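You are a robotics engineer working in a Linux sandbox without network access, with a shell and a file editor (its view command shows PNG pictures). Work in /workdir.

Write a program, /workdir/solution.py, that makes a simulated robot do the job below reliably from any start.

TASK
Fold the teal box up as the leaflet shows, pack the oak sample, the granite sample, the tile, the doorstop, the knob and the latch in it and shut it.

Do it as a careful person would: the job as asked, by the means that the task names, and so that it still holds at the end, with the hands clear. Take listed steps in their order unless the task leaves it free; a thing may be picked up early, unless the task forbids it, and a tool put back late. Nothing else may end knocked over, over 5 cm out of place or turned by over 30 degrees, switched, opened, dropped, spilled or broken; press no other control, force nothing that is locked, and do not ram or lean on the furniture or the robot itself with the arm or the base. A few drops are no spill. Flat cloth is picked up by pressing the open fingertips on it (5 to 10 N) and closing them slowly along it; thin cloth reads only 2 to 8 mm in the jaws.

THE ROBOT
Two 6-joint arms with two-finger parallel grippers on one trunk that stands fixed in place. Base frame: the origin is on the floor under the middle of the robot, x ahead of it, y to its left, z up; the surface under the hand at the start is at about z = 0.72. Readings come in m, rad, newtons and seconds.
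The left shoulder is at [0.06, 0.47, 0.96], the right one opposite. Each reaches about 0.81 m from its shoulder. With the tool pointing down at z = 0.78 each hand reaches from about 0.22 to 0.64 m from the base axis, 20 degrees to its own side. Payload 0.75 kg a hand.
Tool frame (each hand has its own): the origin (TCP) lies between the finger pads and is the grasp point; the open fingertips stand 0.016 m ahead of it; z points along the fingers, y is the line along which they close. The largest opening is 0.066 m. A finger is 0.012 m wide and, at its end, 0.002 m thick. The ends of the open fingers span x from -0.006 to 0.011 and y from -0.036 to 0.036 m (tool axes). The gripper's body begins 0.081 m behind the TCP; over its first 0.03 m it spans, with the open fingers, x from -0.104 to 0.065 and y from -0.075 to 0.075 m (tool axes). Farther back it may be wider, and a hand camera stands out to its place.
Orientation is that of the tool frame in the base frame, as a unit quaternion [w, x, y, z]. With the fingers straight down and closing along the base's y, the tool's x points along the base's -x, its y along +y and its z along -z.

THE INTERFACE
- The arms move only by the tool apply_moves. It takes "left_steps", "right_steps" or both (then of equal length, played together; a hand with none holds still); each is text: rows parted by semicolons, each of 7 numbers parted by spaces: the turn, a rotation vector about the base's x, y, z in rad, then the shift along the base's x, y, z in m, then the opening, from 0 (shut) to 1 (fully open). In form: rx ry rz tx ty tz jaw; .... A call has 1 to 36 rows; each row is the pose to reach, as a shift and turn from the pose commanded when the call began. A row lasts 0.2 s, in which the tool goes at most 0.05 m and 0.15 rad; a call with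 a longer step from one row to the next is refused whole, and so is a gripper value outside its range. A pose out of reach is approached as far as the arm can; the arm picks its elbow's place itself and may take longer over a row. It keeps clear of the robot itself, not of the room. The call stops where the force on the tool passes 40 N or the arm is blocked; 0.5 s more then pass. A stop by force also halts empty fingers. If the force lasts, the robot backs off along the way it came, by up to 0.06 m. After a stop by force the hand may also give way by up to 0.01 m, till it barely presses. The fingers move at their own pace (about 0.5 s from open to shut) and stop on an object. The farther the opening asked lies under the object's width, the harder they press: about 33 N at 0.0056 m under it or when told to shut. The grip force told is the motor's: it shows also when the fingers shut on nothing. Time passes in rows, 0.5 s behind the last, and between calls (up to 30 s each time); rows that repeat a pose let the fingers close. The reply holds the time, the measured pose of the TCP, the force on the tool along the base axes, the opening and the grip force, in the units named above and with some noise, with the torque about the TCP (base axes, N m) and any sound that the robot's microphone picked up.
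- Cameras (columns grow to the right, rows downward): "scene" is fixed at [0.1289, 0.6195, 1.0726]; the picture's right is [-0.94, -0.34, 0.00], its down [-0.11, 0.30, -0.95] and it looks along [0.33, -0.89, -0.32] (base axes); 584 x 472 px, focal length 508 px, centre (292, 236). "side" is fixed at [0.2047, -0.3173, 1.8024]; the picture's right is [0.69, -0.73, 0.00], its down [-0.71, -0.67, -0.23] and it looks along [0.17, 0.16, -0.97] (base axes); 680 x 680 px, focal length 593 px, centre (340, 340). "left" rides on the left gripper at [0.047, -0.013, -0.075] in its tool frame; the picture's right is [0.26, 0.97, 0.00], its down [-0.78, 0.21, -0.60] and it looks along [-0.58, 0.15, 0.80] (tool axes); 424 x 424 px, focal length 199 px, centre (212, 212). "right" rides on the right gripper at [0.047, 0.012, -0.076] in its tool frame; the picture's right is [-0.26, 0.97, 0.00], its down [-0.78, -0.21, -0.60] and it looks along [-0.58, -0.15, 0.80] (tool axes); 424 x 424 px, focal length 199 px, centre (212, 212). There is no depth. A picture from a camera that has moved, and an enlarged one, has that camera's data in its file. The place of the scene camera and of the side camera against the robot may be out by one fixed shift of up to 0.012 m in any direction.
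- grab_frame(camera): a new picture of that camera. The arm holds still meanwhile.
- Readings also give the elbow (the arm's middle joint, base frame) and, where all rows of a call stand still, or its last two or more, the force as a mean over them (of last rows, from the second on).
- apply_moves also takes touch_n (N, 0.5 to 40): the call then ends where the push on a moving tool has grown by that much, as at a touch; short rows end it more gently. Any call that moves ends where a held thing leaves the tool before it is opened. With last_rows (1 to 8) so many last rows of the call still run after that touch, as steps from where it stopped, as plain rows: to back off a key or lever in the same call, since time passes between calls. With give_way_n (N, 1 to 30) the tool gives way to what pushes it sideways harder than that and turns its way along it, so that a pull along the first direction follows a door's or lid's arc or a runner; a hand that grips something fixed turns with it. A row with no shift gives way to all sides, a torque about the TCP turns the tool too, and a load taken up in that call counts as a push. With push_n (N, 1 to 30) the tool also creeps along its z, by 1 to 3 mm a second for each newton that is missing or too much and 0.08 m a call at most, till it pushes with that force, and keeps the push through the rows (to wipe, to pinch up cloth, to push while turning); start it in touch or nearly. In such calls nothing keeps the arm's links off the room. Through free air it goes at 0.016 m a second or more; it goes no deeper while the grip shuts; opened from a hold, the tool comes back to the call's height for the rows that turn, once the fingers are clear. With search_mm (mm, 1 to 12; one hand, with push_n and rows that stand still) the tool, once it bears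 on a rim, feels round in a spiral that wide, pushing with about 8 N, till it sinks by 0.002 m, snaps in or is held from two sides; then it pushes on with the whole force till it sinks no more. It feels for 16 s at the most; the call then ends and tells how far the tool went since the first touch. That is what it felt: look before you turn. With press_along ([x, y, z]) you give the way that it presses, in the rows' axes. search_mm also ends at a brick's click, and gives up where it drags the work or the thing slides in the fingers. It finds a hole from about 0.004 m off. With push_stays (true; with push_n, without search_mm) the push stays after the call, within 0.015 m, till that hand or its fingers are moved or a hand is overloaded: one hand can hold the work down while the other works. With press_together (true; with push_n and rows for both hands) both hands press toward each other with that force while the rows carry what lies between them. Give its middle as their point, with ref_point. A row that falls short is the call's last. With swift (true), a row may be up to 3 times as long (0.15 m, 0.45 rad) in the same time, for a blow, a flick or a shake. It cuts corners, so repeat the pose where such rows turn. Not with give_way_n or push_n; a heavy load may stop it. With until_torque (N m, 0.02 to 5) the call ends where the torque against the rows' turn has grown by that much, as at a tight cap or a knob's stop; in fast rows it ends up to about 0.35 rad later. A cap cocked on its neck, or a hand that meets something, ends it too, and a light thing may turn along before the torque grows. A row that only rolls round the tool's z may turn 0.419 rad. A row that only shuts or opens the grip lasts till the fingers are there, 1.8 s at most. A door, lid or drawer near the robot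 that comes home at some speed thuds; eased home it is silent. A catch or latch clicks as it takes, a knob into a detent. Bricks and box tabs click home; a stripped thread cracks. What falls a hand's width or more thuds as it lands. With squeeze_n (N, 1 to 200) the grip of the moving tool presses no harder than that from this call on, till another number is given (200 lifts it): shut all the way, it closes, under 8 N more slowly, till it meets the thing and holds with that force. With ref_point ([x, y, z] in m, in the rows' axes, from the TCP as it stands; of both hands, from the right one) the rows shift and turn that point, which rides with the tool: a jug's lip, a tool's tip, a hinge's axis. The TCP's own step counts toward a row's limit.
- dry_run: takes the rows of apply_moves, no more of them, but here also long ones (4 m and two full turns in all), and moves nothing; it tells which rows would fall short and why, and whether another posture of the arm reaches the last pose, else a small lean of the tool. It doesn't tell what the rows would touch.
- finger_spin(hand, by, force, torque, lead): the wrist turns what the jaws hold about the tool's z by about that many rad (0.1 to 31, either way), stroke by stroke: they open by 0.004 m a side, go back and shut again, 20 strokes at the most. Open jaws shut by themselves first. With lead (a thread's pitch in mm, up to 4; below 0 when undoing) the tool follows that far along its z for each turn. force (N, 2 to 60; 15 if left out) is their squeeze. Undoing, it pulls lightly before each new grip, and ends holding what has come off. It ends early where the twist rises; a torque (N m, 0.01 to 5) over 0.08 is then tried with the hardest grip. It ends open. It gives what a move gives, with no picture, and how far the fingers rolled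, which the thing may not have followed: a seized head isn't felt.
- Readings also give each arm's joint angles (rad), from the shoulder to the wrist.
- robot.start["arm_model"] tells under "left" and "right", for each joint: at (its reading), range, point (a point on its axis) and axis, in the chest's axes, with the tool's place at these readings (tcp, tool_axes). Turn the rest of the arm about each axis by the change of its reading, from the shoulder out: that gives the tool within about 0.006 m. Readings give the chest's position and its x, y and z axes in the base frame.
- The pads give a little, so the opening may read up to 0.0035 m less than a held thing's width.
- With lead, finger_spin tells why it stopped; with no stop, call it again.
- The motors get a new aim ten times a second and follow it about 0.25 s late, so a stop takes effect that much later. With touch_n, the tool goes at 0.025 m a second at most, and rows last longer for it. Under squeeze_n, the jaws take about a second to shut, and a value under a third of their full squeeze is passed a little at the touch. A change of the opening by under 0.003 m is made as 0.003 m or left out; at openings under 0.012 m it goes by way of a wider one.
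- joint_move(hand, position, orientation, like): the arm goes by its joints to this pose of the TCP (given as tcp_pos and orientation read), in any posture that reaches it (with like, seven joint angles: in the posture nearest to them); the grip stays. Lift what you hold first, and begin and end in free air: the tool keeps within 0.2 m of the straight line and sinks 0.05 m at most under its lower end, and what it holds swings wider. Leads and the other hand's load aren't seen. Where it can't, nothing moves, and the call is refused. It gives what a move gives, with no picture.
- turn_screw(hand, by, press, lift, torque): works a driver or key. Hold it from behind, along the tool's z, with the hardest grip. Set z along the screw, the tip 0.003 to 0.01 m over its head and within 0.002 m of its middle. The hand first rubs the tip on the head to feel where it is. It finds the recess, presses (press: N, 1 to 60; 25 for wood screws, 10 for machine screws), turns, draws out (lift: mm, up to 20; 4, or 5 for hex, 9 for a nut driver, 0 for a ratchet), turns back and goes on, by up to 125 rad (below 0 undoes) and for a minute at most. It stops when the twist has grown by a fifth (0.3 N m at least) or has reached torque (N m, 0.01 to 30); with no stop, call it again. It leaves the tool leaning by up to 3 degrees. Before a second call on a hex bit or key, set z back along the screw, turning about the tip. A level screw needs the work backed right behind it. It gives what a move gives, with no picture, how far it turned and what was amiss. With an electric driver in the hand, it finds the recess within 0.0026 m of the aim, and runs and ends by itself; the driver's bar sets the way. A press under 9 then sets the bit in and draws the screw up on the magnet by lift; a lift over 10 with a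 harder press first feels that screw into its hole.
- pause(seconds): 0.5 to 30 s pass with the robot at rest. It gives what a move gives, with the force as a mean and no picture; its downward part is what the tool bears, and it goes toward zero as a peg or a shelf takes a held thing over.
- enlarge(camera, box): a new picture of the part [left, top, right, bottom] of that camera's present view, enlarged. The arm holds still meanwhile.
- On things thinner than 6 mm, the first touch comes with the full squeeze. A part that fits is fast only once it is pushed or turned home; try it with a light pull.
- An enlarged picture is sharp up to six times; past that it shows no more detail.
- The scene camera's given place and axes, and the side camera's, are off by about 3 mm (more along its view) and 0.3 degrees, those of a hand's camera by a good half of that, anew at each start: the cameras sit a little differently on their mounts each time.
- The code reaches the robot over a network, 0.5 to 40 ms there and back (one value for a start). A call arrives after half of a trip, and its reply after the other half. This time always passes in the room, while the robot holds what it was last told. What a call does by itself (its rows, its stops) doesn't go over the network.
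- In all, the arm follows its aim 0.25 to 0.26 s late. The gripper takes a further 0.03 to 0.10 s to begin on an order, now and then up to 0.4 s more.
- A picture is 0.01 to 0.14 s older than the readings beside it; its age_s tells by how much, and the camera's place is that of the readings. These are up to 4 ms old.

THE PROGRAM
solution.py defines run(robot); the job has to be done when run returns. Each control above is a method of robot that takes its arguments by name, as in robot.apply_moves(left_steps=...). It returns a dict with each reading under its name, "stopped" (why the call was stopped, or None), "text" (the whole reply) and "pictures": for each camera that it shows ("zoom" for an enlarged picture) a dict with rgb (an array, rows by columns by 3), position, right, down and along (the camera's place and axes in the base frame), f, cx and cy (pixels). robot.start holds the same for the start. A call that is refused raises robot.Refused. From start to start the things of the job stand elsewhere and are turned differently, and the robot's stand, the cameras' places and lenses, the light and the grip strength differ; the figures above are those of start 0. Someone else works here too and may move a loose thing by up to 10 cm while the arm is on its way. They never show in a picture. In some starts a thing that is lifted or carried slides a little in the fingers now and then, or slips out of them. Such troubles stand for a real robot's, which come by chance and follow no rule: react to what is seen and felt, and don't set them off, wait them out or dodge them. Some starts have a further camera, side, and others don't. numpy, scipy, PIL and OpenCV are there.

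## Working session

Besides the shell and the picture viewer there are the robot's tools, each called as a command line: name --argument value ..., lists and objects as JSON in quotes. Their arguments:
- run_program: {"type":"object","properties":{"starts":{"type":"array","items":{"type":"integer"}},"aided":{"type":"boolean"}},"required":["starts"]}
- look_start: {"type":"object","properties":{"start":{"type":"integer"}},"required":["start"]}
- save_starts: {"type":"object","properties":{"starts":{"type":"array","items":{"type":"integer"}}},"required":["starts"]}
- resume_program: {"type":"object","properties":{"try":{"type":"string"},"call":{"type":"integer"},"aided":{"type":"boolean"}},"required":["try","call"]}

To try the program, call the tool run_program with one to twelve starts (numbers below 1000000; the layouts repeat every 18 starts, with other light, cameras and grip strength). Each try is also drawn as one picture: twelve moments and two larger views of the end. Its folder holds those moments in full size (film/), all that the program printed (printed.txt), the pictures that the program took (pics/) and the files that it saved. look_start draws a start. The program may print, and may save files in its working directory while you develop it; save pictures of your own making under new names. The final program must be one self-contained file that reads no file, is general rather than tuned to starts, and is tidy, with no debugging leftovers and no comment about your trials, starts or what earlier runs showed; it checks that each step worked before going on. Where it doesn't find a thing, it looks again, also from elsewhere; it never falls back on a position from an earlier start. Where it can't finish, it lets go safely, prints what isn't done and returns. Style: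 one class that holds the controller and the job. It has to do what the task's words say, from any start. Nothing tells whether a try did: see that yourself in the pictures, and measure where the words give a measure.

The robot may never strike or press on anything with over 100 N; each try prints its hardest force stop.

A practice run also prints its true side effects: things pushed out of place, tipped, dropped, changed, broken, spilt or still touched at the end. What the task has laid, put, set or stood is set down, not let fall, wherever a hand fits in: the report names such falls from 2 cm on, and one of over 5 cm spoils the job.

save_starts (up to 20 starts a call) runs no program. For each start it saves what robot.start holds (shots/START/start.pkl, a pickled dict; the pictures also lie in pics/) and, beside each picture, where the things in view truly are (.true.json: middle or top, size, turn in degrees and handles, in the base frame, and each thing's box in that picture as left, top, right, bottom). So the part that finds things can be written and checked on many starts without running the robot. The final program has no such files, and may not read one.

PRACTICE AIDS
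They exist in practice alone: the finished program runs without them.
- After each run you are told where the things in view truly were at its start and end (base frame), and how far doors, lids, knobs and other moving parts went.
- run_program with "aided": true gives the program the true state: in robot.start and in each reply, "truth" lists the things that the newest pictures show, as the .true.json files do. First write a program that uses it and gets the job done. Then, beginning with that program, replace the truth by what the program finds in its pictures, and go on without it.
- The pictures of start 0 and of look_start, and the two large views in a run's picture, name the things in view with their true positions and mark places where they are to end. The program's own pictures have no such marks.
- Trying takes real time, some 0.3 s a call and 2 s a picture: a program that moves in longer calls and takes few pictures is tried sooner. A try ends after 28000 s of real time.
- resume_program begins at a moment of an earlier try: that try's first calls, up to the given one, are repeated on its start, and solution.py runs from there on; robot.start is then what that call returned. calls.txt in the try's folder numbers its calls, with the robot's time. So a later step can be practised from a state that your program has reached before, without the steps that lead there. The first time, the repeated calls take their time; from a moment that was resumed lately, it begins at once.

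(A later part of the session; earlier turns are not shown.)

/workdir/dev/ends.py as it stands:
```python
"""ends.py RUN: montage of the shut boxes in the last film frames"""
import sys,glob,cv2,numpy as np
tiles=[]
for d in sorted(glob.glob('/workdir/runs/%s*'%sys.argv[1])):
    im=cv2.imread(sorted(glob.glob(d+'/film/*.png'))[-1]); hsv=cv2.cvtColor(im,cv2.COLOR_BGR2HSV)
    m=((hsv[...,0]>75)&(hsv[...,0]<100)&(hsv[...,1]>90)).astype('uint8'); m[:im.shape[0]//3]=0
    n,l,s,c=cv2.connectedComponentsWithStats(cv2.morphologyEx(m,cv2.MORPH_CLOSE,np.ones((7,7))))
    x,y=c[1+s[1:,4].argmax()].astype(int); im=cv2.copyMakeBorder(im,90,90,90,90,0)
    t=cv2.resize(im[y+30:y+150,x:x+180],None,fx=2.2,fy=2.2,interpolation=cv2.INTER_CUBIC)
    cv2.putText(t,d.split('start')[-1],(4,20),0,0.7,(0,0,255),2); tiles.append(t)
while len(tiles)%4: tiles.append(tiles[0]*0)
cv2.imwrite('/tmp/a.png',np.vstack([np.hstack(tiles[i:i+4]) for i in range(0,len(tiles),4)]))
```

run_program --starts '[217,218,219,220,221,222,223,224,225,226,227,228]'

```text
start 217: the program ran to its end; ended at 1536 s after 766 calls; force stops 0; side effects: none; picture: runs/124_start217/film.png
truly, at the start (base frame, m): teal box middle [0.466, -0.304, 0.721], turned 163.0 degrees; oak sample middle [0.311, -0.078, 0.729], turned 119.0 degrees; teal box inside top [0.465, -0.305, 0.723], turned 163.0 degrees; granite sample middle [0.558, 0.08, 0.729], turned 3.0 degrees; tile middle [0.412, 0.08, 0.729], turned -104.0 degrees; doorstop middle [0.423, -0.055, 0.731], turned -2.0 degrees; knob middle [0.254, 0.062, 0.731], turned -50.0 degrees; latch middle [0.524, -0.024, 0.73], turned 71.0 degrees; teal box back wall middle [0.429, -0.424, 0.721], turned to -0.0 degrees (shut 90.0,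 open 0.0); teal box left back ear middle [0.545, -0.459, 0.721], turned to 0.0 degrees (shut 90.0, open 0.0); teal box left side middle [0.582, -0.339, 0.721], turned to 0.0 degrees (shut 90.0, open 0.0); teal box right back ear middle [0.313, -0.388, 0.721], turned to 0.0 degrees (shut 90.0, open 0.0); teal box right side middle [0.35, -0.268, 0.721], turned to 0.0 degrees (shut 90.0, open 0.0); teal box lid middle [0.393, -0.54, 0.721], turned to 0.0 degrees (shut 90.0, open 0.0); teal box front wall middle [0.503, -0.183, 0.721], turned to -0.0 degrees (shut 90.0, open 0.0); teal box left lid wing middle [0.499, -0.576, 0.721], turned to 0.0 degrees (shut 90.0, open 0.0)
truly, at the end (base frame, m): teal box middle [0.353, -0.073, 0.721], turned -156.0 degrees; oak sample middle [0.291, -0.056, 0.732], turned 113.0 degrees; teal box inside top [0.353, -0.075, 0.723], turned -156.0 degrees; granite sample middle [0.332, -0.142, 0.732], turned -66.0 degrees; tile middle [0.381, -0.015, 0.732], turned 113.0 degrees; doorstop middle [0.423, -0.103, 0.734], turned 42.0 degrees; knob middle [0.407, -0.065, 0.734], turned -26.0 degrees; latch middle [0.356, -0.078, 0.733], turned 112.0 degrees; teal box right back ear middle [0.329, -0.191, 0.746], turned to 89.8 degrees (shut 90.0, open 0.0); teal box back wall middle [0.394, -0.166, 0.746], turned to 90.3 degrees (shut 90.0, open 0.0); teal box right lid wing middle [0.269, -0.113, 0.748], turned to 88.8 degrees (shut 90.0, open 0.0); teal box right side middle [0.264, -0.113, 0.746], turned to 89.4 degrees (shut 90.0, open 0.0); teal box left back ear middle [0.456, -0.135, 0.746], turned to 89.8 degrees (shut 90.0, open 0.0); teal box lid middle [0.355, -0.078, 0.767], turned to 91.6 degrees (shut 90.0, open 0.0)
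truly, parts that move: teal box back wall turns from 90 (shut) to 0 (open) degrees: -0 at the start, -1 to 90.3 on the way, 90.3 at the end; teal box left back ear turns from 90 (shut) to 0 (open) degrees: 0 at the start, -7 to 158.3 on the way, 89.8 at the end; teal box left side turns from 90 (shut) to 0 (open) degrees: 0 at the start, -0.1 to 139.2 on the way, 89.1 at the end; teal box right back ear turns from 90 (shut) to 0 (open) degrees: 0 at the start, -7.9 to 158.6 on the way, 89.8 at the end; teal box right side turns from 90 (shut) to 0 (open) degrees: 0 at the start, -0.5 to 139 on the way, 89.4 at the end; teal box lid turns from 90 (shut) to 0 (open) degrees: 0 at the start, -9 to 91.6 on the way, 91.6 at the end; teal box front wall turns from 90 (shut) to 0 (open) degrees: -0 at the start, -0.8 to 90.5 on the way, 89.4 at the end; teal box left lid wing turns from 90 (shut) to 0 (open) degrees: 0 at the start, -2.3 to 145.7 on the way, 87.9 at the end
roll in did not work: stopped in row 11 (left hand): the held thing left the tool; the commanded pose is now the measured one
The box is folded, packed and shut.

start 218: the program ran to its end; ended at 1583 s after 836 calls; force stops 0; side effects: none; picture: runs/124_start218/film.png
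truly, at the start (base frame, m): teal box middle [0.329, -0.356, 0.721], turned 142.0 degrees; oak sample middle [0.418, 0.023, 0.729], turned -2.0 degrees; teal box inside top [0.328, -0.357, 0.723], turned 142.0 degrees; granite sample middle [0.293, 0.13, 0.729], turned 3.0 degrees; tile middle [0.504, -0.048, 0.729], turned -86.0 degrees; doorstop middle [0.263, 0.044, 0.731], turned -35.0 degrees; knob middle [0.416, 0.11, 0.731], turned 92.0 degrees; latch middle [0.314, -0.068, 0.73], turned 143.0 degrees; teal box left front ear middle [0.502, -0.328, 0.721], turned to -0.0 degrees (shut 90.0, open 0.0); teal box front wall middle [0.406, -0.256, 0.721], turned to -0.0 degrees (shut 90.0, open 0.0); teal box wall top middle [0.423, -0.233, 0.721], turned to -0.0 degrees (shut 90.0, open 0.0); teal box left side middle [0.425, -0.43, 0.721], turned to 0.0 degrees (shut 90.0, open 0.0); sample box leaflet middle [0.654, -0.369, 0.853], turned -87.0 degrees; teal box inner wall middle [0.439, -0.212, 0.721], turned to 0.0 degrees (shut 90.0, open 0.0); teal box right front ear middle [0.31, -0.181, 0.721], turned to -0.0 degrees (shut 90.0, open 0.0); teal box right side middle [0.233, -0.282, 0.721], turned to 0.0 degrees (shut 90.0, open 0.0)
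truly, at the end (base frame, m): teal box middle [0.398, -0.182, 0.721], turned -179.0 degrees; oak sample middle [0.349, -0.237, 0.732], turned 90.0 degrees; teal box inside top [0.398, -0.183, 0.723], turned -179.0 degrees; granite sample middle [0.448, -0.137, 0.732], turned -89.0 degrees; tile middle [0.345, -0.14, 0.732], turned 91.0 degrees; doorstop middle [0.449, -0.245, 0.734], turned 53.0 degrees; knob middle [0.45, -0.197, 0.734], turned 144.0 degrees; latch middle [0.397, -0.187, 0.733], turned -88.0 degrees; teal box right back ear middle [0.331, -0.281, 0.746], turned to 89.8 degrees (shut 90.0, open 0.0); teal box back wall middle [0.401, -0.283, 0.746], turned to 90.3 degrees (shut 90.0, open 0.0); teal box left back ear middle [0.47, -0.278, 0.746], turned to 89.8 degrees (shut 90.0, open 0.0); teal box lid middle [0.399, -0.186, 0.767], turned to 91.7 degrees (shut 90.0, open 0.0); teal box right lid wing middle [0.306, -0.186, 0.748], turned to 89.9 degrees (shut 90.0, open 0.0); teal box right side middle [0.302, -0.184, 0.746], turned to 89.4 degrees (shut 90.0, open 0.0); sample box leaflet middle [0.654, -0.369, 0.853], turned -87.0 degrees; teal box left lid wing middle [0.491, -0.182, 0.748], turned to 88.8 degrees (shut 90.0, open 0.0)
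truly, parts that move: teal box left front ear turns from 90 (shut) to 0 (open) degrees: -0 at the start, -7.8 to 159.2 on the way, 89.6 at the end; teal box front wall turns from 90 (shut) to 0 (open) degrees: -0 at the start, -5.1 to 90.9 on the way, 89.4 at the end; teal box wall top turns from 90 (shut) to 0 (open) degrees: -0 at the start, -0.2 to 103.6 on the way, 88.8 at the end; teal box left side turns from 90 (shut) to 0 (open) degrees: 0 at the start, -0.1 to 139.7 on the way, 89.1 at the end; teal box inner wall turns from 90 (shut) to 0 (open) degrees: 0 at the start, 0 to 108.4 on the way, 90.4 at the end; teal box right front ear turns from 90 (shut) to 0 (open) degrees: -0 at the start, -8.1 to 158 on the way, 89.6 at the end; teal box right side turns from 90 (shut) to 0 (open) degrees: 0 at the start, -0.4 to 139.8 on the way, 89.4 at the end; teal box back wall turns from 90 (shut) to 0 (open) degrees: -0 at the start, -0.8 to 90.3 on the way, 90.3 at the end
curl rim did not work: the box is not where it was
pack did not work: the right hand holds 0.0 mm
The box is folded, packed and shut.

start 219: the program ran to its end; ended at 1419 s after 735 calls; force stops 0; side effects: none; picture: runs/124_start219/film.png
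truly, at the start (base frame, m): teal box middle [0.367, -0.092, 0.721], turned -158.0 degrees; oak sample middle [0.277, 0.293, 0.729], turned 31.0 degrees; teal box inside top [0.368, -0.094, 0.723], turned -158.0 degrees; granite sample middle [0.437, 0.395, 0.729], turned -49.0 degrees; tile middle [0.593, 0.185, 0.729], turned 82.0 degrees; doorstop middle [0.347, 0.387, 0.731], turned 165.0 degrees; knob middle [0.327, 0.209, 0.731], turned -171.0 degrees; latch middle [0.418, 0.268, 0.73], turned 136.0 degrees; teal box front wall middle [0.319, 0.024, 0.721], turned to -0.0 degrees (shut 90.0, open 0.0); teal box right front ear middle [0.207, -0.021, 0.721], turned to -0.0 degrees (shut 90.0, open 0.0); teal box wall top middle [0.308, 0.05, 0.721], turned to -0.0 degrees (shut 90.0, open 0.0); teal box right side middle [0.255, -0.138, 0.721], turned to 0.0 degrees (shut 90.0, open 0.0); teal box inner wall middle [0.298, 0.076, 0.721], turned to 0.0 degrees (shut 90.0, open 0.0); teal box left front ear middle [0.43, 0.072, 0.721], turned to -0.0 degrees (shut 90.0, open 0.0); teal box left side middle [0.479, -0.046, 0.721], turned to 0.0 degrees (shut 90.0, open 0.0); teal box back wall middle [0.415, -0.209, 0.721], turned to -0.0 degrees (shut 90.0, open 0.0)
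truly, at the end (base frame, m): teal box middle [0.36, -0.08, 0.721], turned -154.0 degrees; oak sample middle [0.338, -0.151, 0.732], turned 116.0 degrees; teal box inside top [0.361, -0.082, 0.723], turned -154.0 degrees; granite sample middle [0.294, -0.06, 0.732], turned -65.0 degrees; tile middle [0.383, -0.02, 0.732], turned 116.0 degrees; doorstop middle [0.432, -0.112, 0.734], turned -68.0 degrees; knob middle [0.407, -0.066, 0.734], turned -27.0 degrees; latch middle [0.362, -0.089, 0.733], turned 116.0 degrees; teal box right back ear middle [0.34, -0.199, 0.746], turned to 89.8 degrees (shut 90.0, open 0.0); teal box back wall middle [0.404, -0.172, 0.746], turned to 90.3 degrees (shut 90.0, open 0.0); teal box right lid wing middle [0.278, -0.122, 0.748], turned to 90.3 degrees (shut 90.0, open 0.0); teal box right side middle [0.273, -0.122, 0.746], turned to 89.4 degrees (shut 90.0, open 0.0); teal box left back ear middle [0.465, -0.139, 0.746], turned to 89.8 degrees (shut 90.0, open 0.0); teal box lid middle [0.362, -0.084, 0.767], turned to 91.7 degrees (shut 90.0, open 0.0)
truly, parts that move: teal box front wall turns from 90 (shut) to 0 (open) degrees: -0 at the start, -2.7 to 90.5 on the way, 89.4 at the end; teal box right front ear turns from 90 (shut) to 0 (open) degrees: -0 at the start, -5.8 to 158.1 on the way, 89.6 at the end; teal box wall top turns from 90 (shut) to 0 (open) degrees: -0 at the start, -0.2 to 104.7 on the way, 89.1 at the end; teal box right side turns from 90 (shut) to 0 (open) degrees: 0 at the start, -1.1 to 138.4 on the way, 89.4 at the end; teal box inner wall turns from 90 (shut) to 0 (open) degrees: 0 at the start, 0 to 109 on the way, 90 at the end; teal box left front ear turns from 90 (shut) to 0 (open) degrees: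 -0 at the start, -8.1 to 158.5 on the way, 89.6 at the end; teal box left side turns from 90 (shut) to 0 (open) degrees: 0 at the start, -0.1 to 139.3 on the way, 89.1 at the end; teal box back wall turns from 90 (shut) to 0 (open) degrees: -0 at the start, -0.6 to 90.3 on the way, 90.3 at the end
raise side did not work: stopped in row 9 (right hand): the held thing left the tool; the commanded pose is now the measured one
pack did not work: the left hand holds 0.0 mm
The box is folded, packed and shut.

start 220: the program ran to its end; ended at 1650 s after 858 calls; force stops 1, the hardest at 40 N; side effects: none; picture: runs/124_start220/film.png
truly, at the start (base frame, m): teal box middle [0.335, -0.306, 0.721], turned 160.0 degrees; oak sample middle [0.491, -0.029, 0.729], turned -56.0 degrees; teal box inside top [0.334, -0.307, 0.723], turned 160.0 degrees; granite sample middle [0.238, 0.051, 0.729], turned -150.0 degrees; tile middle [0.431, 0.186, 0.729], turned 157.0 degrees; doorstop middle [0.583, -0.036, 0.731], turned -178.0 degrees; knob middle [0.415, 0.103, 0.731], turned 134.0 degrees; latch middle [0.355, -0.017, 0.73], turned -174.0 degrees; teal box right front ear middle [0.266, -0.144, 0.721], turned to -0.0 degrees (shut 90.0, open 0.0); teal box wall top middle [0.388, -0.161, 0.721], turned to -0.0 degrees (shut 90.0, open 0.0); teal box front wall middle [0.379, -0.187, 0.721], turned to -0.0 degrees (shut 90.0, open 0.0); teal box inner wall middle [0.398, -0.136, 0.721], turned to 0.0 degrees (shut 90.0, open 0.0); teal box right side middle [0.221, -0.264, 0.721], turned to 0.0 degrees (shut 90.0, open 0.0); teal box left front ear middle [0.493, -0.228, 0.721], turned to -0.0 degrees (shut 90.0, open 0.0); teal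 box left side middle [0.448, -0.348, 0.721], turned to 0.0 degrees (shut 90.0, open 0.0); teal box right back ear middle [0.178, -0.382, 0.721], turned to 0.0 degrees (shut 90.0, open 0.0)
truly, at the end (base frame, m): teal box middle [0.349, -0.244, 0.721], turned -172.0 degrees; oak sample middle [0.31, -0.305, 0.732], turned -82.0 degrees; teal box inside top [0.35, -0.246, 0.723], turned -172.0 degrees; granite sample middle [0.294, -0.207, 0.732], turned -82.0 degrees; tile middle [0.394, -0.196, 0.732], turned 98.0 degrees; doorstop middle [0.408, -0.296, 0.734], turned 91.0 degrees; knob middle [0.403, -0.251, 0.734], turned -146.0 degrees; latch middle [0.353, -0.252, 0.733], turned 100.0 degrees; teal box right back ear middle [0.295, -0.351, 0.746], turned to 89.7 degrees (shut 90.0, open 0.0); teal box back wall middle [0.364, -0.345, 0.746], turned to 89.4 degrees (shut 90.0, open 0.0); teal box lid middle [0.35, -0.25, 0.767], turned to 92.4 degrees (shut 90.0, open 0.0); teal box left back ear middle [0.432, -0.331, 0.746], turned to 89.7 degrees (shut 90.0, open 0.0); teal box right lid wing middle [0.259, -0.26, 0.748], turned to 89.8 degrees (shut 90.0, open 0.0); teal box right side middle [0.254, -0.258, 0.746], turned to 89.4 degrees (shut 90.0, open 0.0); teal box left lid wing middle [0.441, -0.233, 0.748], turned to 89.4 degrees (shut 90.0, open 0.0); teal box left side middle [0.445, -0.23, 0.746], turned to 89.4 degrees (shut 90.0, open 0.0)
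truly, parts that move: teal box right front ear turns from 90 (shut) to 0 (open) degrees: -0 at the start, -7.7 to 158.4 on the way, 89.6 at the end; teal box wall top turns from 90 (shut) to 0 (open) degrees: -0 at the start, -0.1 to 102.4 on the way, 89.7 at the end; teal box front wall turns from 90 (shut) to 0 (open) degrees: -0 at the start, -2.1 to 90.5 on the way, 89.4 at the end; teal box inner wall turns from 90 (shut) to 0 (open) degrees: 0 at the start, 0 to 108.9 on the way, 89.5 at the end; teal box right side turns from 90 (shut) to 0 (open) degrees: 0 at the start, -0.2 to 139.1 on the way, 89.4 at the end; teal box left front ear turns from 90 (shut) to 0 (open) degrees: -0 at the start, -8 to 159.8 on the way, 89.6 at the end; teal box left side turns from 90 (shut) to 0 (open) degrees: 0 at the start, -0.1 to 139.8 on the way, 89.4 at the end; teal box right back ear turns from 90 (shut) to 0 (open) degrees: 0 at the start, -6.9 to 158.6 on the way, 89.7 at the end
roll in did not work: the left hand holds 0.0 mm
roll in did not work: stopped in row 1 (right hand): the force on the tool passed its limit at 40 N (the readings are from after the stop); the commanded pose is now the measured one
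pack did not work: stopped in row 7 (right hand): the held thing left the tool; the commanded pose is now the measured one
The box is folded, packed and shut.

start 221: the program ran to its end; ended at 1392 s after 691 calls; force stops 0; side effects: none; picture: runs/124_start221/film.png
truly, at the start (base frame, m): teal box middle [0.34, -0.156, 0.721], turned -167.0 degrees; oak sample middle [0.373, 0.221, 0.729], turned -10.0 degrees; teal box inside top [0.34, -0.158, 0.723], turned -167.0 degrees; granite sample middle [0.613, 0.17, 0.729], turned 45.0 degrees; tile middle [0.476, 0.22, 0.729], turned 139.0 degrees; doorstop middle [0.562, 0.071, 0.731], turned -97.0 degrees; knob middle [0.304, 0.282, 0.731], turned -83.0 degrees; latch middle [0.423, 0.123, 0.73], turned 14.0 degrees; teal box front wall middle [0.311, -0.033, 0.721], turned to -0.0 degrees (shut 90.0, open 0.0); teal box wall top middle [0.305, -0.006, 0.721], turned to -0.0 degrees (shut 90.0, open 0.0); teal box inner wall middle [0.298, 0.021, 0.721], turned to 0.0 degrees (shut 90.0, open 0.0); teal box left front ear middle [0.429, -0.005, 0.721], turned to -0.0 degrees (shut 90.0, open 0.0); teal box left side middle [0.458, -0.129, 0.721], turned to 0.0 degrees (shut 90.0, open 0.0); teal box right front ear middle [0.193, -0.06, 0.721], turned to -0.0 degrees (shut 90.0, open 0.0); teal box right side middle [0.222, -0.184, 0.721], turned to 0.0 degrees (shut 90.0, open 0.0); teal box back wall middle [0.368, -0.279, 0.721], turned to -0.0 degrees (shut 90.0, open 0.0)
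truly, at the end (base frame, m): teal box middle [0.343, -0.105, 0.721], turned -173.0 degrees; oak sample middle [0.386, -0.054, 0.732], turned 97.0 degrees; teal box inside top [0.343, -0.106, 0.723], turned -173.0 degrees; granite sample middle [0.302, -0.159, 0.732], turned -75.0 degrees; tile middle [0.288, -0.066, 0.732], turned 97.0 degrees; doorstop middle [0.402, -0.156, 0.734], turned -109.0 degrees; knob middle [0.399, -0.11, 0.734], turned 44.0 degrees; latch middle [0.347, -0.111, 0.733], turned -82.0 degrees; teal box right back ear middle [0.287, -0.211, 0.746], turned to 89.8 degrees (shut 90.0, open 0.0); teal box back wall middle [0.356, -0.205, 0.746], turned to 90.3 degrees (shut 90.0, open 0.0); teal box left back ear middle [0.424, -0.193, 0.746], turned to 89.8 degrees (shut 90.0, open 0.0); teal box lid middle [0.344, -0.109, 0.767], turned to 91.6 degrees (shut 90.0, open 0.0); teal box right lid wing middle [0.252, -0.118, 0.748], turned to 89.8 degrees (shut 90.0, open 0.0); teal box right side middle [0.247, -0.117, 0.746], turned to 89.4 degrees (shut 90.0, open 0.0)
truly, parts that move: teal box front wall turns from 90 (shut) to 0 (open) degrees: -0 at the start, -3 to 90.5 on the way, 89.4 at the end; teal box wall top turns from 90 (shut) to 0 (open) degrees: -0 at the start, -0.1 to 100.3 on the way, 89.3 at the end; teal box inner wall turns from 90 (shut) to 0 (open) degrees: 0 at the start, 0 to 109 on the way, 89.9 at the end; teal box left front ear turns from 90 (shut) to 0 (open) degrees: -0 at the start, -7.6 to 157.9 on the way, 89.6 at the end; teal box left side turns from 90 (shut) to 0 (open) degrees: 0 at the start, 0 to 139.6 on the way, 89.1 at the end; teal box right front ear turns from 90 (shut) to 0 (open) degrees: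 -0 at the start, -7.4 to 158 on the way, 89.6 at the end; teal box right side turns from 90 (shut) to 0 (open) degrees: 0 at the start, -0.2 to 139.1 on the way, 89.4 at the end; teal box back wall turns from 90 (shut) to 0 (open) degrees: -0 at the start, -0.7 to 90.3 on the way, 90.3 at the end
The box is folded, packed and shut.

start 222: the program ran to its end; ended at 1353 s after 666 calls; force stops 0; side effects: none; picture: runs/124_start222/film.png
truly, at the start (base frame, m): teal box middle [0.447, -0.156, 0.721], turned -170.0 degrees; oak sample middle [0.268, 0.173, 0.729], turned -67.0 degrees; teal box inside top [0.447, -0.158, 0.723], turned -170.0 degrees; granite sample middle [0.565, 0.218, 0.729], turned -100.0 degrees; tile middle [0.437, 0.289, 0.729], turned 39.0 degrees; doorstop middle [0.36, 0.123, 0.731], turned -65.0 degrees; knob middle [0.588, 0.107, 0.731], turned -72.0 degrees; latch middle [0.464, 0.148, 0.73], turned 172.0 degrees; teal box right side middle [0.327, -0.177, 0.721], turned to 0.0 degrees (shut 90.0, open 0.0); teal box right front ear middle [0.306, -0.051, 0.721], turned to -0.0 degrees (shut 90.0, open 0.0); teal box front wall middle [0.425, -0.032, 0.721], turned to -0.0 degrees (shut 90.0, open 0.0); teal box wall top middle [0.421, -0.004, 0.721], turned to -0.0 degrees (shut 90.0, open 0.0); teal box inner wall middle [0.416, 0.023, 0.721], turned to 0.0 degrees (shut 90.0, open 0.0); teal box right back ear middle [0.349, -0.301, 0.721], turned to 0.0 degrees (shut 90.0, open 0.0); teal box back wall middle [0.468, -0.281, 0.721], turned to -0.0 degrees (shut 90.0, open 0.0); teal box left side middle [0.566, -0.136, 0.721], turned to 0.0 degrees (shut 90.0, open 0.0)
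truly, at the end (base frame, m): teal box middle [0.343, -0.083, 0.721], turned -156.0 degrees; oak sample middle [0.322, -0.153, 0.732], turned 114.0 degrees; teal box inside top [0.343, -0.084, 0.723], turned -156.0 degrees; granite sample middle [0.368, -0.02, 0.732], turned -67.0 degrees; tile middle [0.28, -0.064, 0.732], turned 114.0 degrees; doorstop middle [0.416, -0.114, 0.734], turned 19.0 degrees; knob middle [0.392, -0.07, 0.734], turned -27.0 degrees; latch middle [0.344, -0.088, 0.733], turned 114.0 degrees; teal box right back ear middle [0.32, -0.201, 0.746], turned to 89.8 degrees (shut 90.0, open 0.0); teal box back wall middle [0.384, -0.175, 0.746], turned to 90.3 degrees (shut 90.0, open 0.0); teal box right lid wing middle [0.259, -0.123, 0.748], turned to 89.3 degrees (shut 90.0, open 0.0); teal box right side middle [0.254, -0.123, 0.746], turned to 89.4 degrees (shut 90.0, open 0.0); teal box left back ear middle [0.446, -0.144, 0.746], turned to 89.8 degrees (shut 90.0, open 0.0); teal box lid middle [0.345, -0.087, 0.767], turned to 91.7 degrees (shut 90.0, open 0.0)
truly, parts that move: teal box right side turns from 90 (shut) to 0 (open) degrees: 0 at the start, -0.1 to 138.9 on the way, 89.4 at the end; teal box right front ear turns from 90 (shut) to 0 (open) degrees: -0 at the start, -6.7 to 158.3 on the way, 89.6 at the end; teal box front wall turns from 90 (shut) to 0 (open) degrees: -0 at the start, -0.8 to 90.5 on the way, 89.4 at the end; teal box wall top turns from 90 (shut) to 0 (open) degrees: -0 at the start, -0.2 to 103.7 on the way, 90 at the end; teal box inner wall turns from 90 (shut) to 0 (open) degrees: 0 at the start, 0 to 108.7 on the way, 89.2 at the end; teal box right back ear turns from 90 (shut) to 0 (open) degrees: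 0 at the start, -7.4 to 158.2 on the way, 89.8 at the end; teal box back wall turns from 90 (shut) to 0 (open) degrees: -0 at the start, -1.1 to 90.3 on the way, 90.3 at the end; teal box left side turns from 90 (shut) to 0 (open) degrees: 0 at the start, 0 to 139.6 on the way, 89.2 at the end
The box is folded, packed and shut.

start 223: the program ran to its end; ended at 1473 s after 767 calls; force stops 0; side effects: none; picture: runs/124_start223/film.png
truly, at the start (base frame, m): teal box middle [0.371, -0.232, 0.721], turned -157.0 degrees; oak sample middle [0.396, 0.089, 0.729], turned 101.0 degrees; teal box inside top [0.372, -0.233, 0.723], turned -157.0 degrees; granite sample middle [0.506, 0.188, 0.729], turned -92.0 degrees; tile middle [0.527, 0.022, 0.729], turned -156.0 degrees; doorstop middle [0.277, 0.03, 0.731], turned -13.0 degrees; knob middle [0.6, -0.05, 0.731], turned -174.0 degrees; latch middle [0.285, 0.139, 0.73], turned -127.0 degrees; teal box front wall middle [0.322, -0.116, 0.721], turned to -0.0 degrees (shut 90.0, open 0.0); teal box left side middle [0.483, -0.184, 0.721], turned to 0.0 degrees (shut 90.0, open 0.0); teal box wall top middle [0.311, -0.09, 0.721], turned to -0.0 degrees (shut 90.0, open 0.0); teal box right side middle [0.26, -0.279, 0.721], turned to 0.0 degrees (shut 90.0, open 0.0); teal box left front ear middle [0.432, -0.067, 0.721], turned to -0.0 degrees (shut 90.0, open 0.0); teal box inner wall middle [0.3, -0.065, 0.721], turned to 0.0 degrees (shut 90.0, open 0.0); teal box back wall middle [0.421, -0.348, 0.721], turned to -0.0 degrees (shut 90.0, open 0.0); teal box right front ear middle [0.21, -0.162, 0.721], turned to -0.0 degrees (shut 90.0, open 0.0)
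truly, at the end (base frame, m): teal box middle [0.37, -0.103, 0.721], turned -162.0 degrees; oak sample middle [0.307, -0.073, 0.732], turned 106.0 degrees; teal box inside top [0.37, -0.105, 0.723], turned -162.0 degrees; granite sample middle [0.405, -0.048, 0.732], turned -72.0 degrees; tile middle [0.341, -0.171, 0.732], turned -73.0 degrees; doorstop middle [0.438, -0.142, 0.734], turned 95.0 degrees; knob middle [0.425, -0.099, 0.734], turned -107.0 degrees; latch middle [0.368, -0.102, 0.733], turned -74.0 degrees; teal box right back ear middle [0.333, -0.218, 0.746], turned to 89.7 degrees (shut 90.0, open 0.0); teal box back wall middle [0.4, -0.2, 0.746], turned to 90.0 degrees (shut 90.0, open 0.0); teal box right lid wing middle [0.283, -0.133, 0.748], turned to 90.3 degrees (shut 90.0, open 0.0); teal box left back ear middle [0.465, -0.176, 0.746], turned to 89.6 degrees (shut 90.0, open 0.0); teal box right side middle [0.278, -0.132, 0.746], turned to 89.4 degrees (shut 90.0, open 0.0); teal box lid middle [0.371, -0.108, 0.768], turned to 91.8 degrees (shut 90.0, open 0.0)
truly, parts that move: teal box front wall turns from 90 (shut) to 0 (open) degrees: -0 at the start, -2.8 to 90.8 on the way, 89.4 at the end; teal box left side turns from 90 (shut) to 0 (open) degrees: 0 at the start, -0.7 to 139.4 on the way, 89.1 at the end; teal box wall top turns from 90 (shut) to 0 (open) degrees: -0 at the start, -0.2 to 99.7 on the way, 89.1 at the end; teal box right side turns from 90 (shut) to 0 (open) degrees: 0 at the start, -0.1 to 138.1 on the way, 89.4 at the end; teal box left front ear turns from 90 (shut) to 0 (open) degrees: -0 at the start, -8.3 to 159.1 on the way, 89.6 at the end; teal box inner wall turns from 90 (shut) to 0 (open) degrees: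 0 at the start, 0 to 108.7 on the way, 90.1 at the end; teal box back wall turns from 90 (shut) to 0 (open) degrees: -0 at the start, -0.6 to 90 on the way, 90 at the end; teal box right front ear turns from 90 (shut) to 0 (open) degrees: -0 at the start, -5.7 to 157.6 on the way, 89.6 at the end
tip ear did not work: the ear slid out from between the fingers
tip ear did not work: the ear slid out from between the fingers
The box is folded, packed and shut.

start 224: the program ran to its end; ended at 1403 s after 723 calls; force stops 0; side effects: none; picture: runs/124_start224/film.png
truly, at the start (base frame, m): teal box middle [0.367, -0.185, 0.721], turned 153.0 degrees; oak sample middle [0.264, 0.211, 0.729], turned -100.0 degrees; teal box inside top [0.366, -0.186, 0.723], turned 153.0 degrees; granite sample middle [0.286, 0.102, 0.729], turned 27.0 degrees; tile middle [0.423, 0.148, 0.729], turned 83.0 degrees; doorstop middle [0.483, 0.235, 0.731], turned -178.0 degrees; knob middle [0.409, 0.263, 0.731], turned 176.0 degrees; latch middle [0.546, 0.055, 0.73], turned -29.0 degrees; teal box right front ear middle [0.316, -0.016, 0.721], turned to -0.0 degrees (shut 90.0, open 0.0); teal box front wall middle [0.424, -0.072, 0.721], turned to -0.0 degrees (shut 90.0, open 0.0); teal box right side middle [0.259, -0.13, 0.721], turned to 0.0 degrees (shut 90.0, open 0.0); teal box wall top middle [0.436, -0.047, 0.721], turned to -0.0 degrees (shut 90.0, open 0.0); teal box inner wall middle [0.449, -0.023, 0.721], turned to 0.0 degrees (shut 90.0, open 0.0); teal box left front ear middle [0.532, -0.126, 0.721], turned to -0.0 degrees (shut 90.0, open 0.0); teal box left side middle [0.475, -0.239, 0.721], turned to 0.0 degrees (shut 90.0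, open 0.0); teal box right back ear middle [0.202, -0.242, 0.721], turned to 0.0 degrees (shut 90.0, open 0.0)
truly, at the end (base frame, m): teal box middle [0.338, -0.09, 0.721], turned -156.0 degrees; oak sample middle [0.316, -0.161, 0.732], turned -65.0 degrees; teal box inside top [0.338, -0.091, 0.723], turned -156.0 degrees; granite sample middle [0.366, -0.03, 0.732], turned 114.0 degrees; tile middle [0.273, -0.069, 0.732], turned 115.0 degrees; doorstop middle [0.408, -0.127, 0.734], turned -52.0 degrees; knob middle [0.389, -0.08, 0.734], turned -38.0 degrees; latch middle [0.339, -0.094, 0.733], turned -66.0 degrees; teal box right back ear middle [0.315, -0.208, 0.746], turned to 89.8 degrees (shut 90.0, open 0.0); teal box back wall middle [0.379, -0.183, 0.746], turned to 89.1 degrees (shut 90.0, open 0.0); teal box right lid wing middle [0.255, -0.131, 0.748], turned to 88.8 degrees (shut 90.0, open 0.0); teal box right side middle [0.249, -0.13, 0.746], turned to 89.5 degrees (shut 90.0, open 0.0); teal box left back ear middle [0.441, -0.151, 0.746], turned to 89.5 degrees (shut 90.0, open 0.0); teal box lid middle [0.34, -0.095, 0.767], turned to 92.8 degrees (shut 90.0, open 0.0)
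truly, parts that move: teal box right front ear turns from 90 (shut) to 0 (open) degrees: -0 at the start, -6.3 to 157.2 on the way, 89.6 at the end; teal box front wall turns from 90 (shut) to 0 (open) degrees: -0 at the start, -1.3 to 90.5 on the way, 89.4 at the end; teal box right side turns from 90 (shut) to 0 (open) degrees: 0 at the start, -0.1 to 138.5 on the way, 89.5 at the end; teal box wall top turns from 90 (shut) to 0 (open) degrees: -0 at the start, -0.1 to 104 on the way, 89.1 at the end; teal box inner wall turns from 90 (shut) to 0 (open) degrees: 0 at the start, 0 to 108.6 on the way, 90 at the end; teal box left front ear turns from 90 (shut) to 0 (open) degrees: -0 at the start, -6.8 to 157.6 on the way, 89.6 at the end; teal box left side turns from 90 (shut) to 0 (open) degrees: 0 at the start, -0.1 to 139.2 on the way, 89.1 at the end; teal box right back ear turns from 90 (shut) to 0 (open) degrees: 0 at the start, -6.1 to 158.1 on the way, 89.8 at the end
The box is folded, packed and shut.

start 225: the program ran to its end; ended at 1478 s after 755 calls; force stops 0; side effects: none; picture: runs/124_start225/film.png
truly, at the start (base frame, m): teal box middle [0.384, -0.353, 0.721], turned -151.0 degrees; oak sample middle [0.293, 0.035, 0.729], turned 102.0 degrees; teal box inside top [0.385, -0.355, 0.723], turned -151.0 degrees; granite sample middle [0.595, -0.075, 0.729], turned 37.0 degrees; tile middle [0.54, 0.15, 0.729], turned -178.0 degrees; doorstop middle [0.435, -0.013, 0.731], turned 130.0 degrees; knob middle [0.291, 0.142, 0.731], turned 3.0 degrees; latch middle [0.59, 0.037, 0.73], turned 172.0 degrees; teal box left side middle [0.49, -0.295, 0.721], turned to 0.0 degrees (shut 90.0, open 0.0); teal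 box front wall middle [0.323, -0.243, 0.721], turned to -0.0 degrees (shut 90.0, open 0.0); teal box back wall middle [0.446, -0.464, 0.721], turned to -0.0 degrees (shut 90.0, open 0.0); teal box left front ear middle [0.428, -0.183, 0.721], turned to -0.0 degrees (shut 90.0, open 0.0); teal box left back ear middle [0.551, -0.404, 0.721], turned to 0.0 degrees (shut 90.0, open 0.0); teal box wall top middle [0.309, -0.219, 0.721], turned to -0.0 degrees (shut 90.0, open 0.0); teal box right side middle [0.278, -0.412, 0.721], turned to 0.0 degrees (shut 90.0, open 0.0); teal box inner wall middle [0.296, -0.195, 0.721], turned to 0.0 degrees (shut 90.0, open 0.0)
truly, at the end (base frame, m): teal box middle [0.347, -0.093, 0.721], turned -172.0 degrees; oak sample middle [0.39, -0.044, 0.732], turned 97.0 degrees; teal box inside top [0.347, -0.095, 0.723], turned -172.0 degrees; granite sample middle [0.294, -0.064, 0.732], turned 98.0 degrees; tile middle [0.304, -0.155, 0.732], turned 98.0 degrees; doorstop middle [0.411, -0.151, 0.734], turned 58.0 degrees; knob middle [0.399, -0.099, 0.734], turned 99.0 degrees; latch middle [0.35, -0.092, 0.733], turned 97.0 degrees; teal box right back ear middle [0.292, -0.2, 0.746], turned to 89.5 degrees (shut 90.0, open 0.0); teal box back wall middle [0.361, -0.195, 0.746], turned to 87.3 degrees (shut 90.0, open 0.0); teal box left back ear middle [0.429, -0.181, 0.746], turned to 89.5 degrees (shut 90.0, open 0.0); teal box lid middle [0.348, -0.1, 0.772], turned to 91.7 degrees (shut 90.0, open 0.0); teal box right lid wing middle [0.256, -0.109, 0.753], turned to 89.8 degrees (shut 90.0, open 0.0); teal box right side middle [0.251, -0.106, 0.746], turned to 89.4 degrees (shut 90.0, open 0.0)
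truly, parts that move: teal box left side turns from 90 (shut) to 0 (open) degrees: 0 at the start, 0 to 139.5 on the way, 89.1 at the end; teal box front wall turns from 90 (shut) to 0 (open) degrees: -0 at the start, -0.5 to 91.7 on the way, 89.4 at the end; teal box back wall turns from 90 (shut) to 0 (open) degrees: -0 at the start, -0.9 to 87.3 on the way, 87.3 at the end; teal box left front ear turns from 90 (shut) to 0 (open) degrees: -0 at the start, -8.8 to 157.5 on the way, 89.6 at the end; teal box left back ear turns from 90 (shut) to 0 (open) degrees: 0 at the start, -7.7 to 156.5 on the way, 89.5 at the end; teal box wall top turns from 90 (shut) to 0 (open) degrees: -0 at the start, -0.2 to 98.2 on the way, 88.6 at the end; teal box right side turns from 90 (shut) to 0 (open) degrees: 0 at the start, -0.2 to 138.6 on the way, 89.4 at the end; teal box inner wall turns from 90 (shut) to 0 (open) degrees: 0 at the start, 0 to 108.6 on the way, 90.6 at the end
raise side did not work: stopped in row 7 (right hand): the held thing left the tool; the commanded pose is now the measured one
pack did not work: stopped in row 16 (left hand): the held thing left the tool; the commanded pose is now the measured one
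The box is folded, packed and shut.

start 226: the program ran to its end; ended at 1638 s after 874 calls; force stops 0; side effects: none; picture: runs/124_start226/film.png
truly, at the start (base frame, m): teal box middle [0.432, -0.243, 0.721], turned 157.0 degrees; oak sample middle [0.431, 0.028, 0.729], turned -38.0 degrees; teal box inside top [0.431, -0.244, 0.723], turned 157.0 degrees; granite sample middle [0.464, 0.131, 0.729], turned 172.0 degrees; tile middle [0.595, 0.255, 0.729], turned 10.0 degrees; doorstop middle [0.317, 0.102, 0.731], turned -146.0 degrees; knob middle [0.385, 0.285, 0.731], turned -137.0 degrees; latch middle [0.639, 0.092, 0.73], turned 44.0 degrees; teal box right front ear middle [0.371, -0.078, 0.721], turned to -0.0 degrees (shut 90.0, open 0.0); teal box front wall middle [0.481, -0.127, 0.721], turned to -0.0 degrees (shut 90.0, open 0.0); teal box right side middle [0.32, -0.195, 0.721], turned to 0.0 degrees (shut 90.0, open 0.0); teal box wall top middle [0.492, -0.101, 0.721], turned to -0.0 degrees (shut 90.0, open 0.0); teal box inner wall middle [0.503, -0.076, 0.721], turned to 0.0 degrees (shut 90.0, open 0.0); teal box left front ear middle [0.593, -0.173, 0.721], turned to -0.0 degrees (shut 90.0, open 0.0); teal box left side middle [0.543, -0.29, 0.721], turned to 0.0 degrees (shut 90.0, open 0.0); teal box right back ear middle [0.271, -0.31, 0.721], turned to 0.0 degrees (shut 90.0, open 0.0)
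truly, at the end (base frame, m): teal box middle [0.382, -0.103, 0.721], turned -166.0 degrees; oak sample middle [0.346, -0.164, 0.732], turned -76.0 degrees; teal box inside top [0.382, -0.104, 0.723], turned -166.0 degrees; granite sample middle [0.419, -0.043, 0.732], turned 103.0 degrees; tile middle [0.326, -0.061, 0.732], turned -79.0 degrees; doorstop middle [0.446, -0.15, 0.734], turned 87.0 degrees; knob middle [0.438, -0.099, 0.734], turned -33.0 degrees; latch middle [0.387, -0.107, 0.733], turned 103.0 degrees; teal box right back ear middle [0.338, -0.215, 0.746], turned to 89.7 degrees (shut 90.0, open 0.0); teal box back wall middle [0.406, -0.201, 0.746], turned to 90.2 degrees (shut 90.0, open 0.0); teal box right lid wing middle [0.293, -0.127, 0.748], turned to 89.6 degrees (shut 90.0, open 0.0); teal box left back ear middle [0.473, -0.182, 0.746], turned to 89.7 degrees (shut 90.0, open 0.0); teal box right side middle [0.288, -0.126, 0.746], turned to 89.4 degrees (shut 90.0, open 0.0); teal box lid middle [0.383, -0.108, 0.767], turned to 91.8 degrees (shut 90.0, open 0.0)
truly, parts that move: teal box right front ear turns from 90 (shut) to 0 (open) degrees: -0 at the start, -6.7 to 158.1 on the way, 89.6 at the end; teal box front wall turns from 90 (shut) to 0 (open) degrees: -0 at the start, -1.7 to 90.6 on the way, 89.4 at the end; teal box right side turns from 90 (shut) to 0 (open) degrees: 0 at the start, -0.7 to 139 on the way, 89.4 at the end; teal box wall top turns from 90 (shut) to 0 (open) degrees: -0 at the start, -0.2 to 106.3 on the way, 89 at the end; teal box inner wall turns from 90 (shut) to 0 (open) degrees: 0 at the start, 0 to 109.9 on the way, 90.1 at the end; teal box left front ear turns from 90 (shut) to 0 (open) degrees: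 -0 at the start, -9.1 to 157.5 on the way, 89.6 at the end; teal box left side turns from 90 (shut) to 0 (open) degrees: 0 at the start, -0.1 to 140.3 on the way, 89.1 at the end; teal box right back ear turns from 90 (shut) to 0 (open) degrees: 0 at the start, -7.6 to 157.2 on the way, 89.7 at the end
pack did not work: the left hand holds 0.0 mm
pack did not work: stopped in row 6 (left hand): the held thing left the tool; the commanded pose is now the measured one
bend tuck did not work: the right hand holds 0.0 mm
The box is folded, packed and shut.

start 227: the program ran to its end; ended at 1543 s after 818 calls; force stops 0; side effects: none; picture: runs/124_start227/film.png
truly, at the start (base frame, m): teal box middle [0.365, -0.251, 0.721], turned 151.0 degrees; oak sample middle [0.39, 0.074, 0.729], turned 87.0 degrees; teal box inside top [0.364, -0.253, 0.723], turned 151.0 degrees; granite sample middle [0.578, -0.038, 0.729], turned -91.0 degrees; tile middle [0.417, 0.19, 0.729], turned -106.0 degrees; doorstop middle [0.28, 0.011, 0.731], turned 17.0 degrees; knob middle [0.53, 0.16, 0.731], turned 85.0 degrees; latch middle [0.268, 0.098, 0.73], turned 92.0 degrees; teal box right side middle [0.259, -0.193, 0.721], turned to 0.0 degrees (shut 90.0, open 0.0); teal box right front ear middle [0.32, -0.081, 0.721], turned to -0.0 degrees (shut 90.0, open 0.0); teal box front wall middle [0.426, -0.14, 0.721], turned to -0.0 degrees (shut 90.0, open 0.0); teal box wall top middle [0.439, -0.116, 0.721], turned to -0.0 degrees (shut 90.0, open 0.0); teal box inner wall middle [0.452, -0.092, 0.721], turned to 0.0 degrees (shut 90.0, open 0.0); teal box right back ear middle [0.199, -0.303, 0.721], turned to 0.0 degrees (shut 90.0, open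 0.0); teal box back wall middle [0.305, -0.362, 0.721], turned to -0.0 degrees (shut 90.0, open 0.0); teal box left side middle [0.472, -0.309, 0.721], turned to 0.0 degrees (shut 90.0, open 0.0)
truly, at the end (base frame, m): teal box middle [0.406, -0.152, 0.721], turned -178.0 degrees; oak sample middle [0.453, -0.109, 0.732], turned 92.0 degrees; teal box inside top [0.406, -0.154, 0.723], turned -178.0 degrees; granite sample middle [0.363, -0.212, 0.732], turned -87.0 degrees; tile middle [0.355, -0.112, 0.732], turned -87.0 degrees; doorstop middle [0.46, -0.213, 0.734], turned 15.0 degrees; knob middle [0.46, -0.164, 0.734], turned -4.0 degrees; latch middle [0.407, -0.163, 0.733], turned 93.0 degrees; teal box back wall middle [0.41, -0.255, 0.746], turned to 87.3 degrees (shut 90.0, open 0.0); teal box left back ear middle [0.479, -0.248, 0.746], turned to 89.4 degrees (shut 90.0, open 0.0); teal box lid middle [0.407, -0.159, 0.773], turned to 91.3 degrees (shut 90.0, open 0.0); teal box right lid wing middle [0.314, -0.159, 0.754], turned to 89.1 degrees (shut 90.0, open 0.0); teal box right side middle [0.31, -0.156, 0.746], turned to 89.4 degrees (shut 90.0, open 0.0); teal box left lid wing middle [0.499, -0.152, 0.754], turned to 89.5 degrees (shut 90.0, open 0.0); teal box left side middle [0.503, -0.149, 0.746], turned to 89.4 degrees (shut 90.0, open 0.0)
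truly, parts that move: teal box right side turns from 90 (shut) to 0 (open) degrees: 0 at the start, -0.1 to 138.6 on the way, 89.4 at the end; teal box right front ear turns from 90 (shut) to 0 (open) degrees: -0 at the start, -6.6 to 157.2 on the way, 89.6 at the end; teal box front wall turns from 90 (shut) to 0 (open) degrees: -0 at the start, -1.7 to 90.5 on the way, 89.4 at the end; teal box wall top turns from 90 (shut) to 0 (open) degrees: -0 at the start, -0.2 to 102.2 on the way, 89.7 at the end; teal box inner wall turns from 90 (shut) to 0 (open) degrees: 0 at the start, 0 to 108.9 on the way, 89.5 at the end; teal box right back ear turns from 90 (shut) to 0 (open) degrees: 0 at the start, -6.4 to 157.9 on the way, 89.4 at the end; teal box back wall turns from 90 (shut) to 0 (open) degrees: -0 at the start, -0.7 to 87.3 on the way, 87.3 at the end; teal box left side turns from 90 (shut) to 0 (open) degrees: 0 at the start, -0.1 to 139.7 on the way, 89.4 at the end
roll in did not work: stopped in row 11 (left hand): the held thing left the tool; the commanded pose is now the measured one
pack did not work: the left hand holds 0.0 mm
The box is folded, packed and shut.

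start 228: the program ran to its end; ended at 1365 s after 697 calls; force stops 0; side effects: none; picture: runs/124_start228/film.png
truly, at the start (base frame, m): teal box middle [0.439, -0.276, 0.721], turned 171.0 degrees; oak sample middle [0.517, -0.016, 0.729], turned 8.0 degrees; teal box inside top [0.439, -0.278, 0.723], turned 171.0 degrees; granite sample middle [0.381, 0.088, 0.729], turned 100.0 degrees; tile middle [0.59, 0.135, 0.729], turned 67.0 degrees; doorstop middle [0.272, 0.023, 0.731], turned -35.0 degrees; knob middle [0.4, 0.257, 0.731], turned 57.0 degrees; latch middle [0.299, 0.173, 0.73], turned 3.0 degrees; teal box right front ear middle [0.34, -0.131, 0.721], turned to -0.0 degrees (shut 90.0, open 0.0); teal box wall top middle [0.464, -0.124, 0.721], turned to -0.0 degrees (shut 90.0, open 0.0); teal box front wall middle [0.46, -0.152, 0.721], turned to -0.0 degrees (shut 90.0, open 0.0); teal box right side middle [0.32, -0.257, 0.721], turned to 0.0 degrees (shut 90.0, open 0.0); teal box inner wall middle [0.469, -0.097, 0.721], turned to 0.0 degrees (shut 90.0, open 0.0); teal box left front ear middle [0.579, -0.17, 0.721], turned to -0.0 degrees (shut 90.0, open 0.0); teal box right back ear middle [0.3, -0.381, 0.721], turned to 0.0 degrees (shut 90.0, open 0.0); teal box left side middle [0.559, -0.296, 0.721], turned to 0.0 degrees (shut 90.0, open 0.0)
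truly, at the end (base frame, m): teal box middle [0.367, -0.106, 0.721], turned -166.0 degrees; oak sample middle [0.34, -0.177, 0.732], turned 104.0 degrees; teal box inside top [0.368, -0.108, 0.723], turned -166.0 degrees; granite sample middle [0.405, -0.053, 0.732], turned -76.0 degrees; tile middle [0.311, -0.075, 0.732], turned 95.0 degrees; doorstop middle [0.433, -0.156, 0.734], turned -9.0 degrees; knob middle [0.42, -0.107, 0.734], turned 164.0 degrees; latch middle [0.367, -0.107, 0.733], turned 104.0 degrees; teal box right back ear middle [0.324, -0.219, 0.746], turned to 89.7 degrees (shut 90.0, open 0.0); teal box back wall middle [0.392, -0.205, 0.746], turned to 90.2 degrees (shut 90.0, open 0.0); teal box right lid wing middle [0.278, -0.131, 0.748], turned to 89.5 degrees (shut 90.0, open 0.0); teal box right side middle [0.273, -0.13, 0.746], turned to 89.4 degrees (shut 90.0, open 0.0); teal box left back ear middle [0.459, -0.185, 0.746], turned to 89.7 degrees (shut 90.0, open 0.0); teal box lid middle [0.368, -0.111, 0.767], turned to 91.8 degrees (shut 90.0, open 0.0)
truly, parts that move: teal box right front ear turns from 90 (shut) to 0 (open) degrees: -0 at the start, -6 to 157.4 on the way, 89.6 at the end; teal box wall top turns from 90 (shut) to 0 (open) degrees: -0 at the start, -0.2 to 102.2 on the way, 90.1 at the end; teal box front wall turns from 90 (shut) to 0 (open) degrees: -0 at the start, -3 to 91.1 on the way, 89.4 at the end; teal box right side turns from 90 (shut) to 0 (open) degrees: 0 at the start, -0.4 to 138.3 on the way, 89.4 at the end; teal box inner wall turns from 90 (shut) to 0 (open) degrees: 0 at the start, 0 to 108.9 on the way, 89.1 at the end; teal box left front ear turns from 90 (shut) to 0 (open) degrees: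 -0 at the start, -7 to 156 on the way, 89.6 at the end; teal box right back ear turns from 90 (shut) to 0 (open) degrees: 0 at the start, -5.9 to 156.8 on the way, 89.7 at the end; teal box left side turns from 90 (shut) to 0 (open) degrees: 0 at the start, -1.2 to 138.9 on the way, 89.2 at the end
The box is folded, packed and shut.
```

```bash
cd /workdir; diff solution.py dev/final_h.py && echo "solution = final_h"
grep -H "raise side did not" runs/1*/printed.txt runs/09*/printed.txt | cut -c1-120; ls -d runs/11[0-5]_start* | wc -l
for s in 219 225; do echo $s; n=$(grep -n joint_move runs/124_start$s/calls.txt | sed -n 3p | cut -d: -f1); sed -n $((n-20)),$((n+3))p runs/124_start$s/calls.txt | awk '{printf "%s:%s%s ",$1,$2,substr($4,1,1)}'; echo; done
cd dev; python3 ends.py 124
```

```text
solution = final_h
runs/102_start151/printed.txt:raise side did not work: stopped in row 11 (right hand): the held thing left the tool; the
runs/124_start219/printed.txt:raise side did not work: stopped in row 9 (right hand): the held thing left the tool; the 
runs/124_start225/printed.txt:raise side did not work: stopped in row 7 (right hand): the held thing left the tool; the 
runs/093_start119/printed.txt:136 raise side did not work: TEST FAULT 142 _run_code:88 raise_side:1461 take_hold:1393
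42
219

225
114:260.8a 115:261.9a 116:262.7a 117:266.8a 118:267.8a 119:270.1a 120:270.1g 121:270.1e 122:276.1a 123:277.0a 124:277.0g 125:278.6a 126:279.3a 127:280.1a 128:281.5a 129:284.8a 130:285.5a 131:288.1a 132:289.2a 133:290.2a 134:290.9j 135:291.8a 136:292.6j 137:295.3a sed: -e expression #1, char 5: invalid usage of line address 0
```

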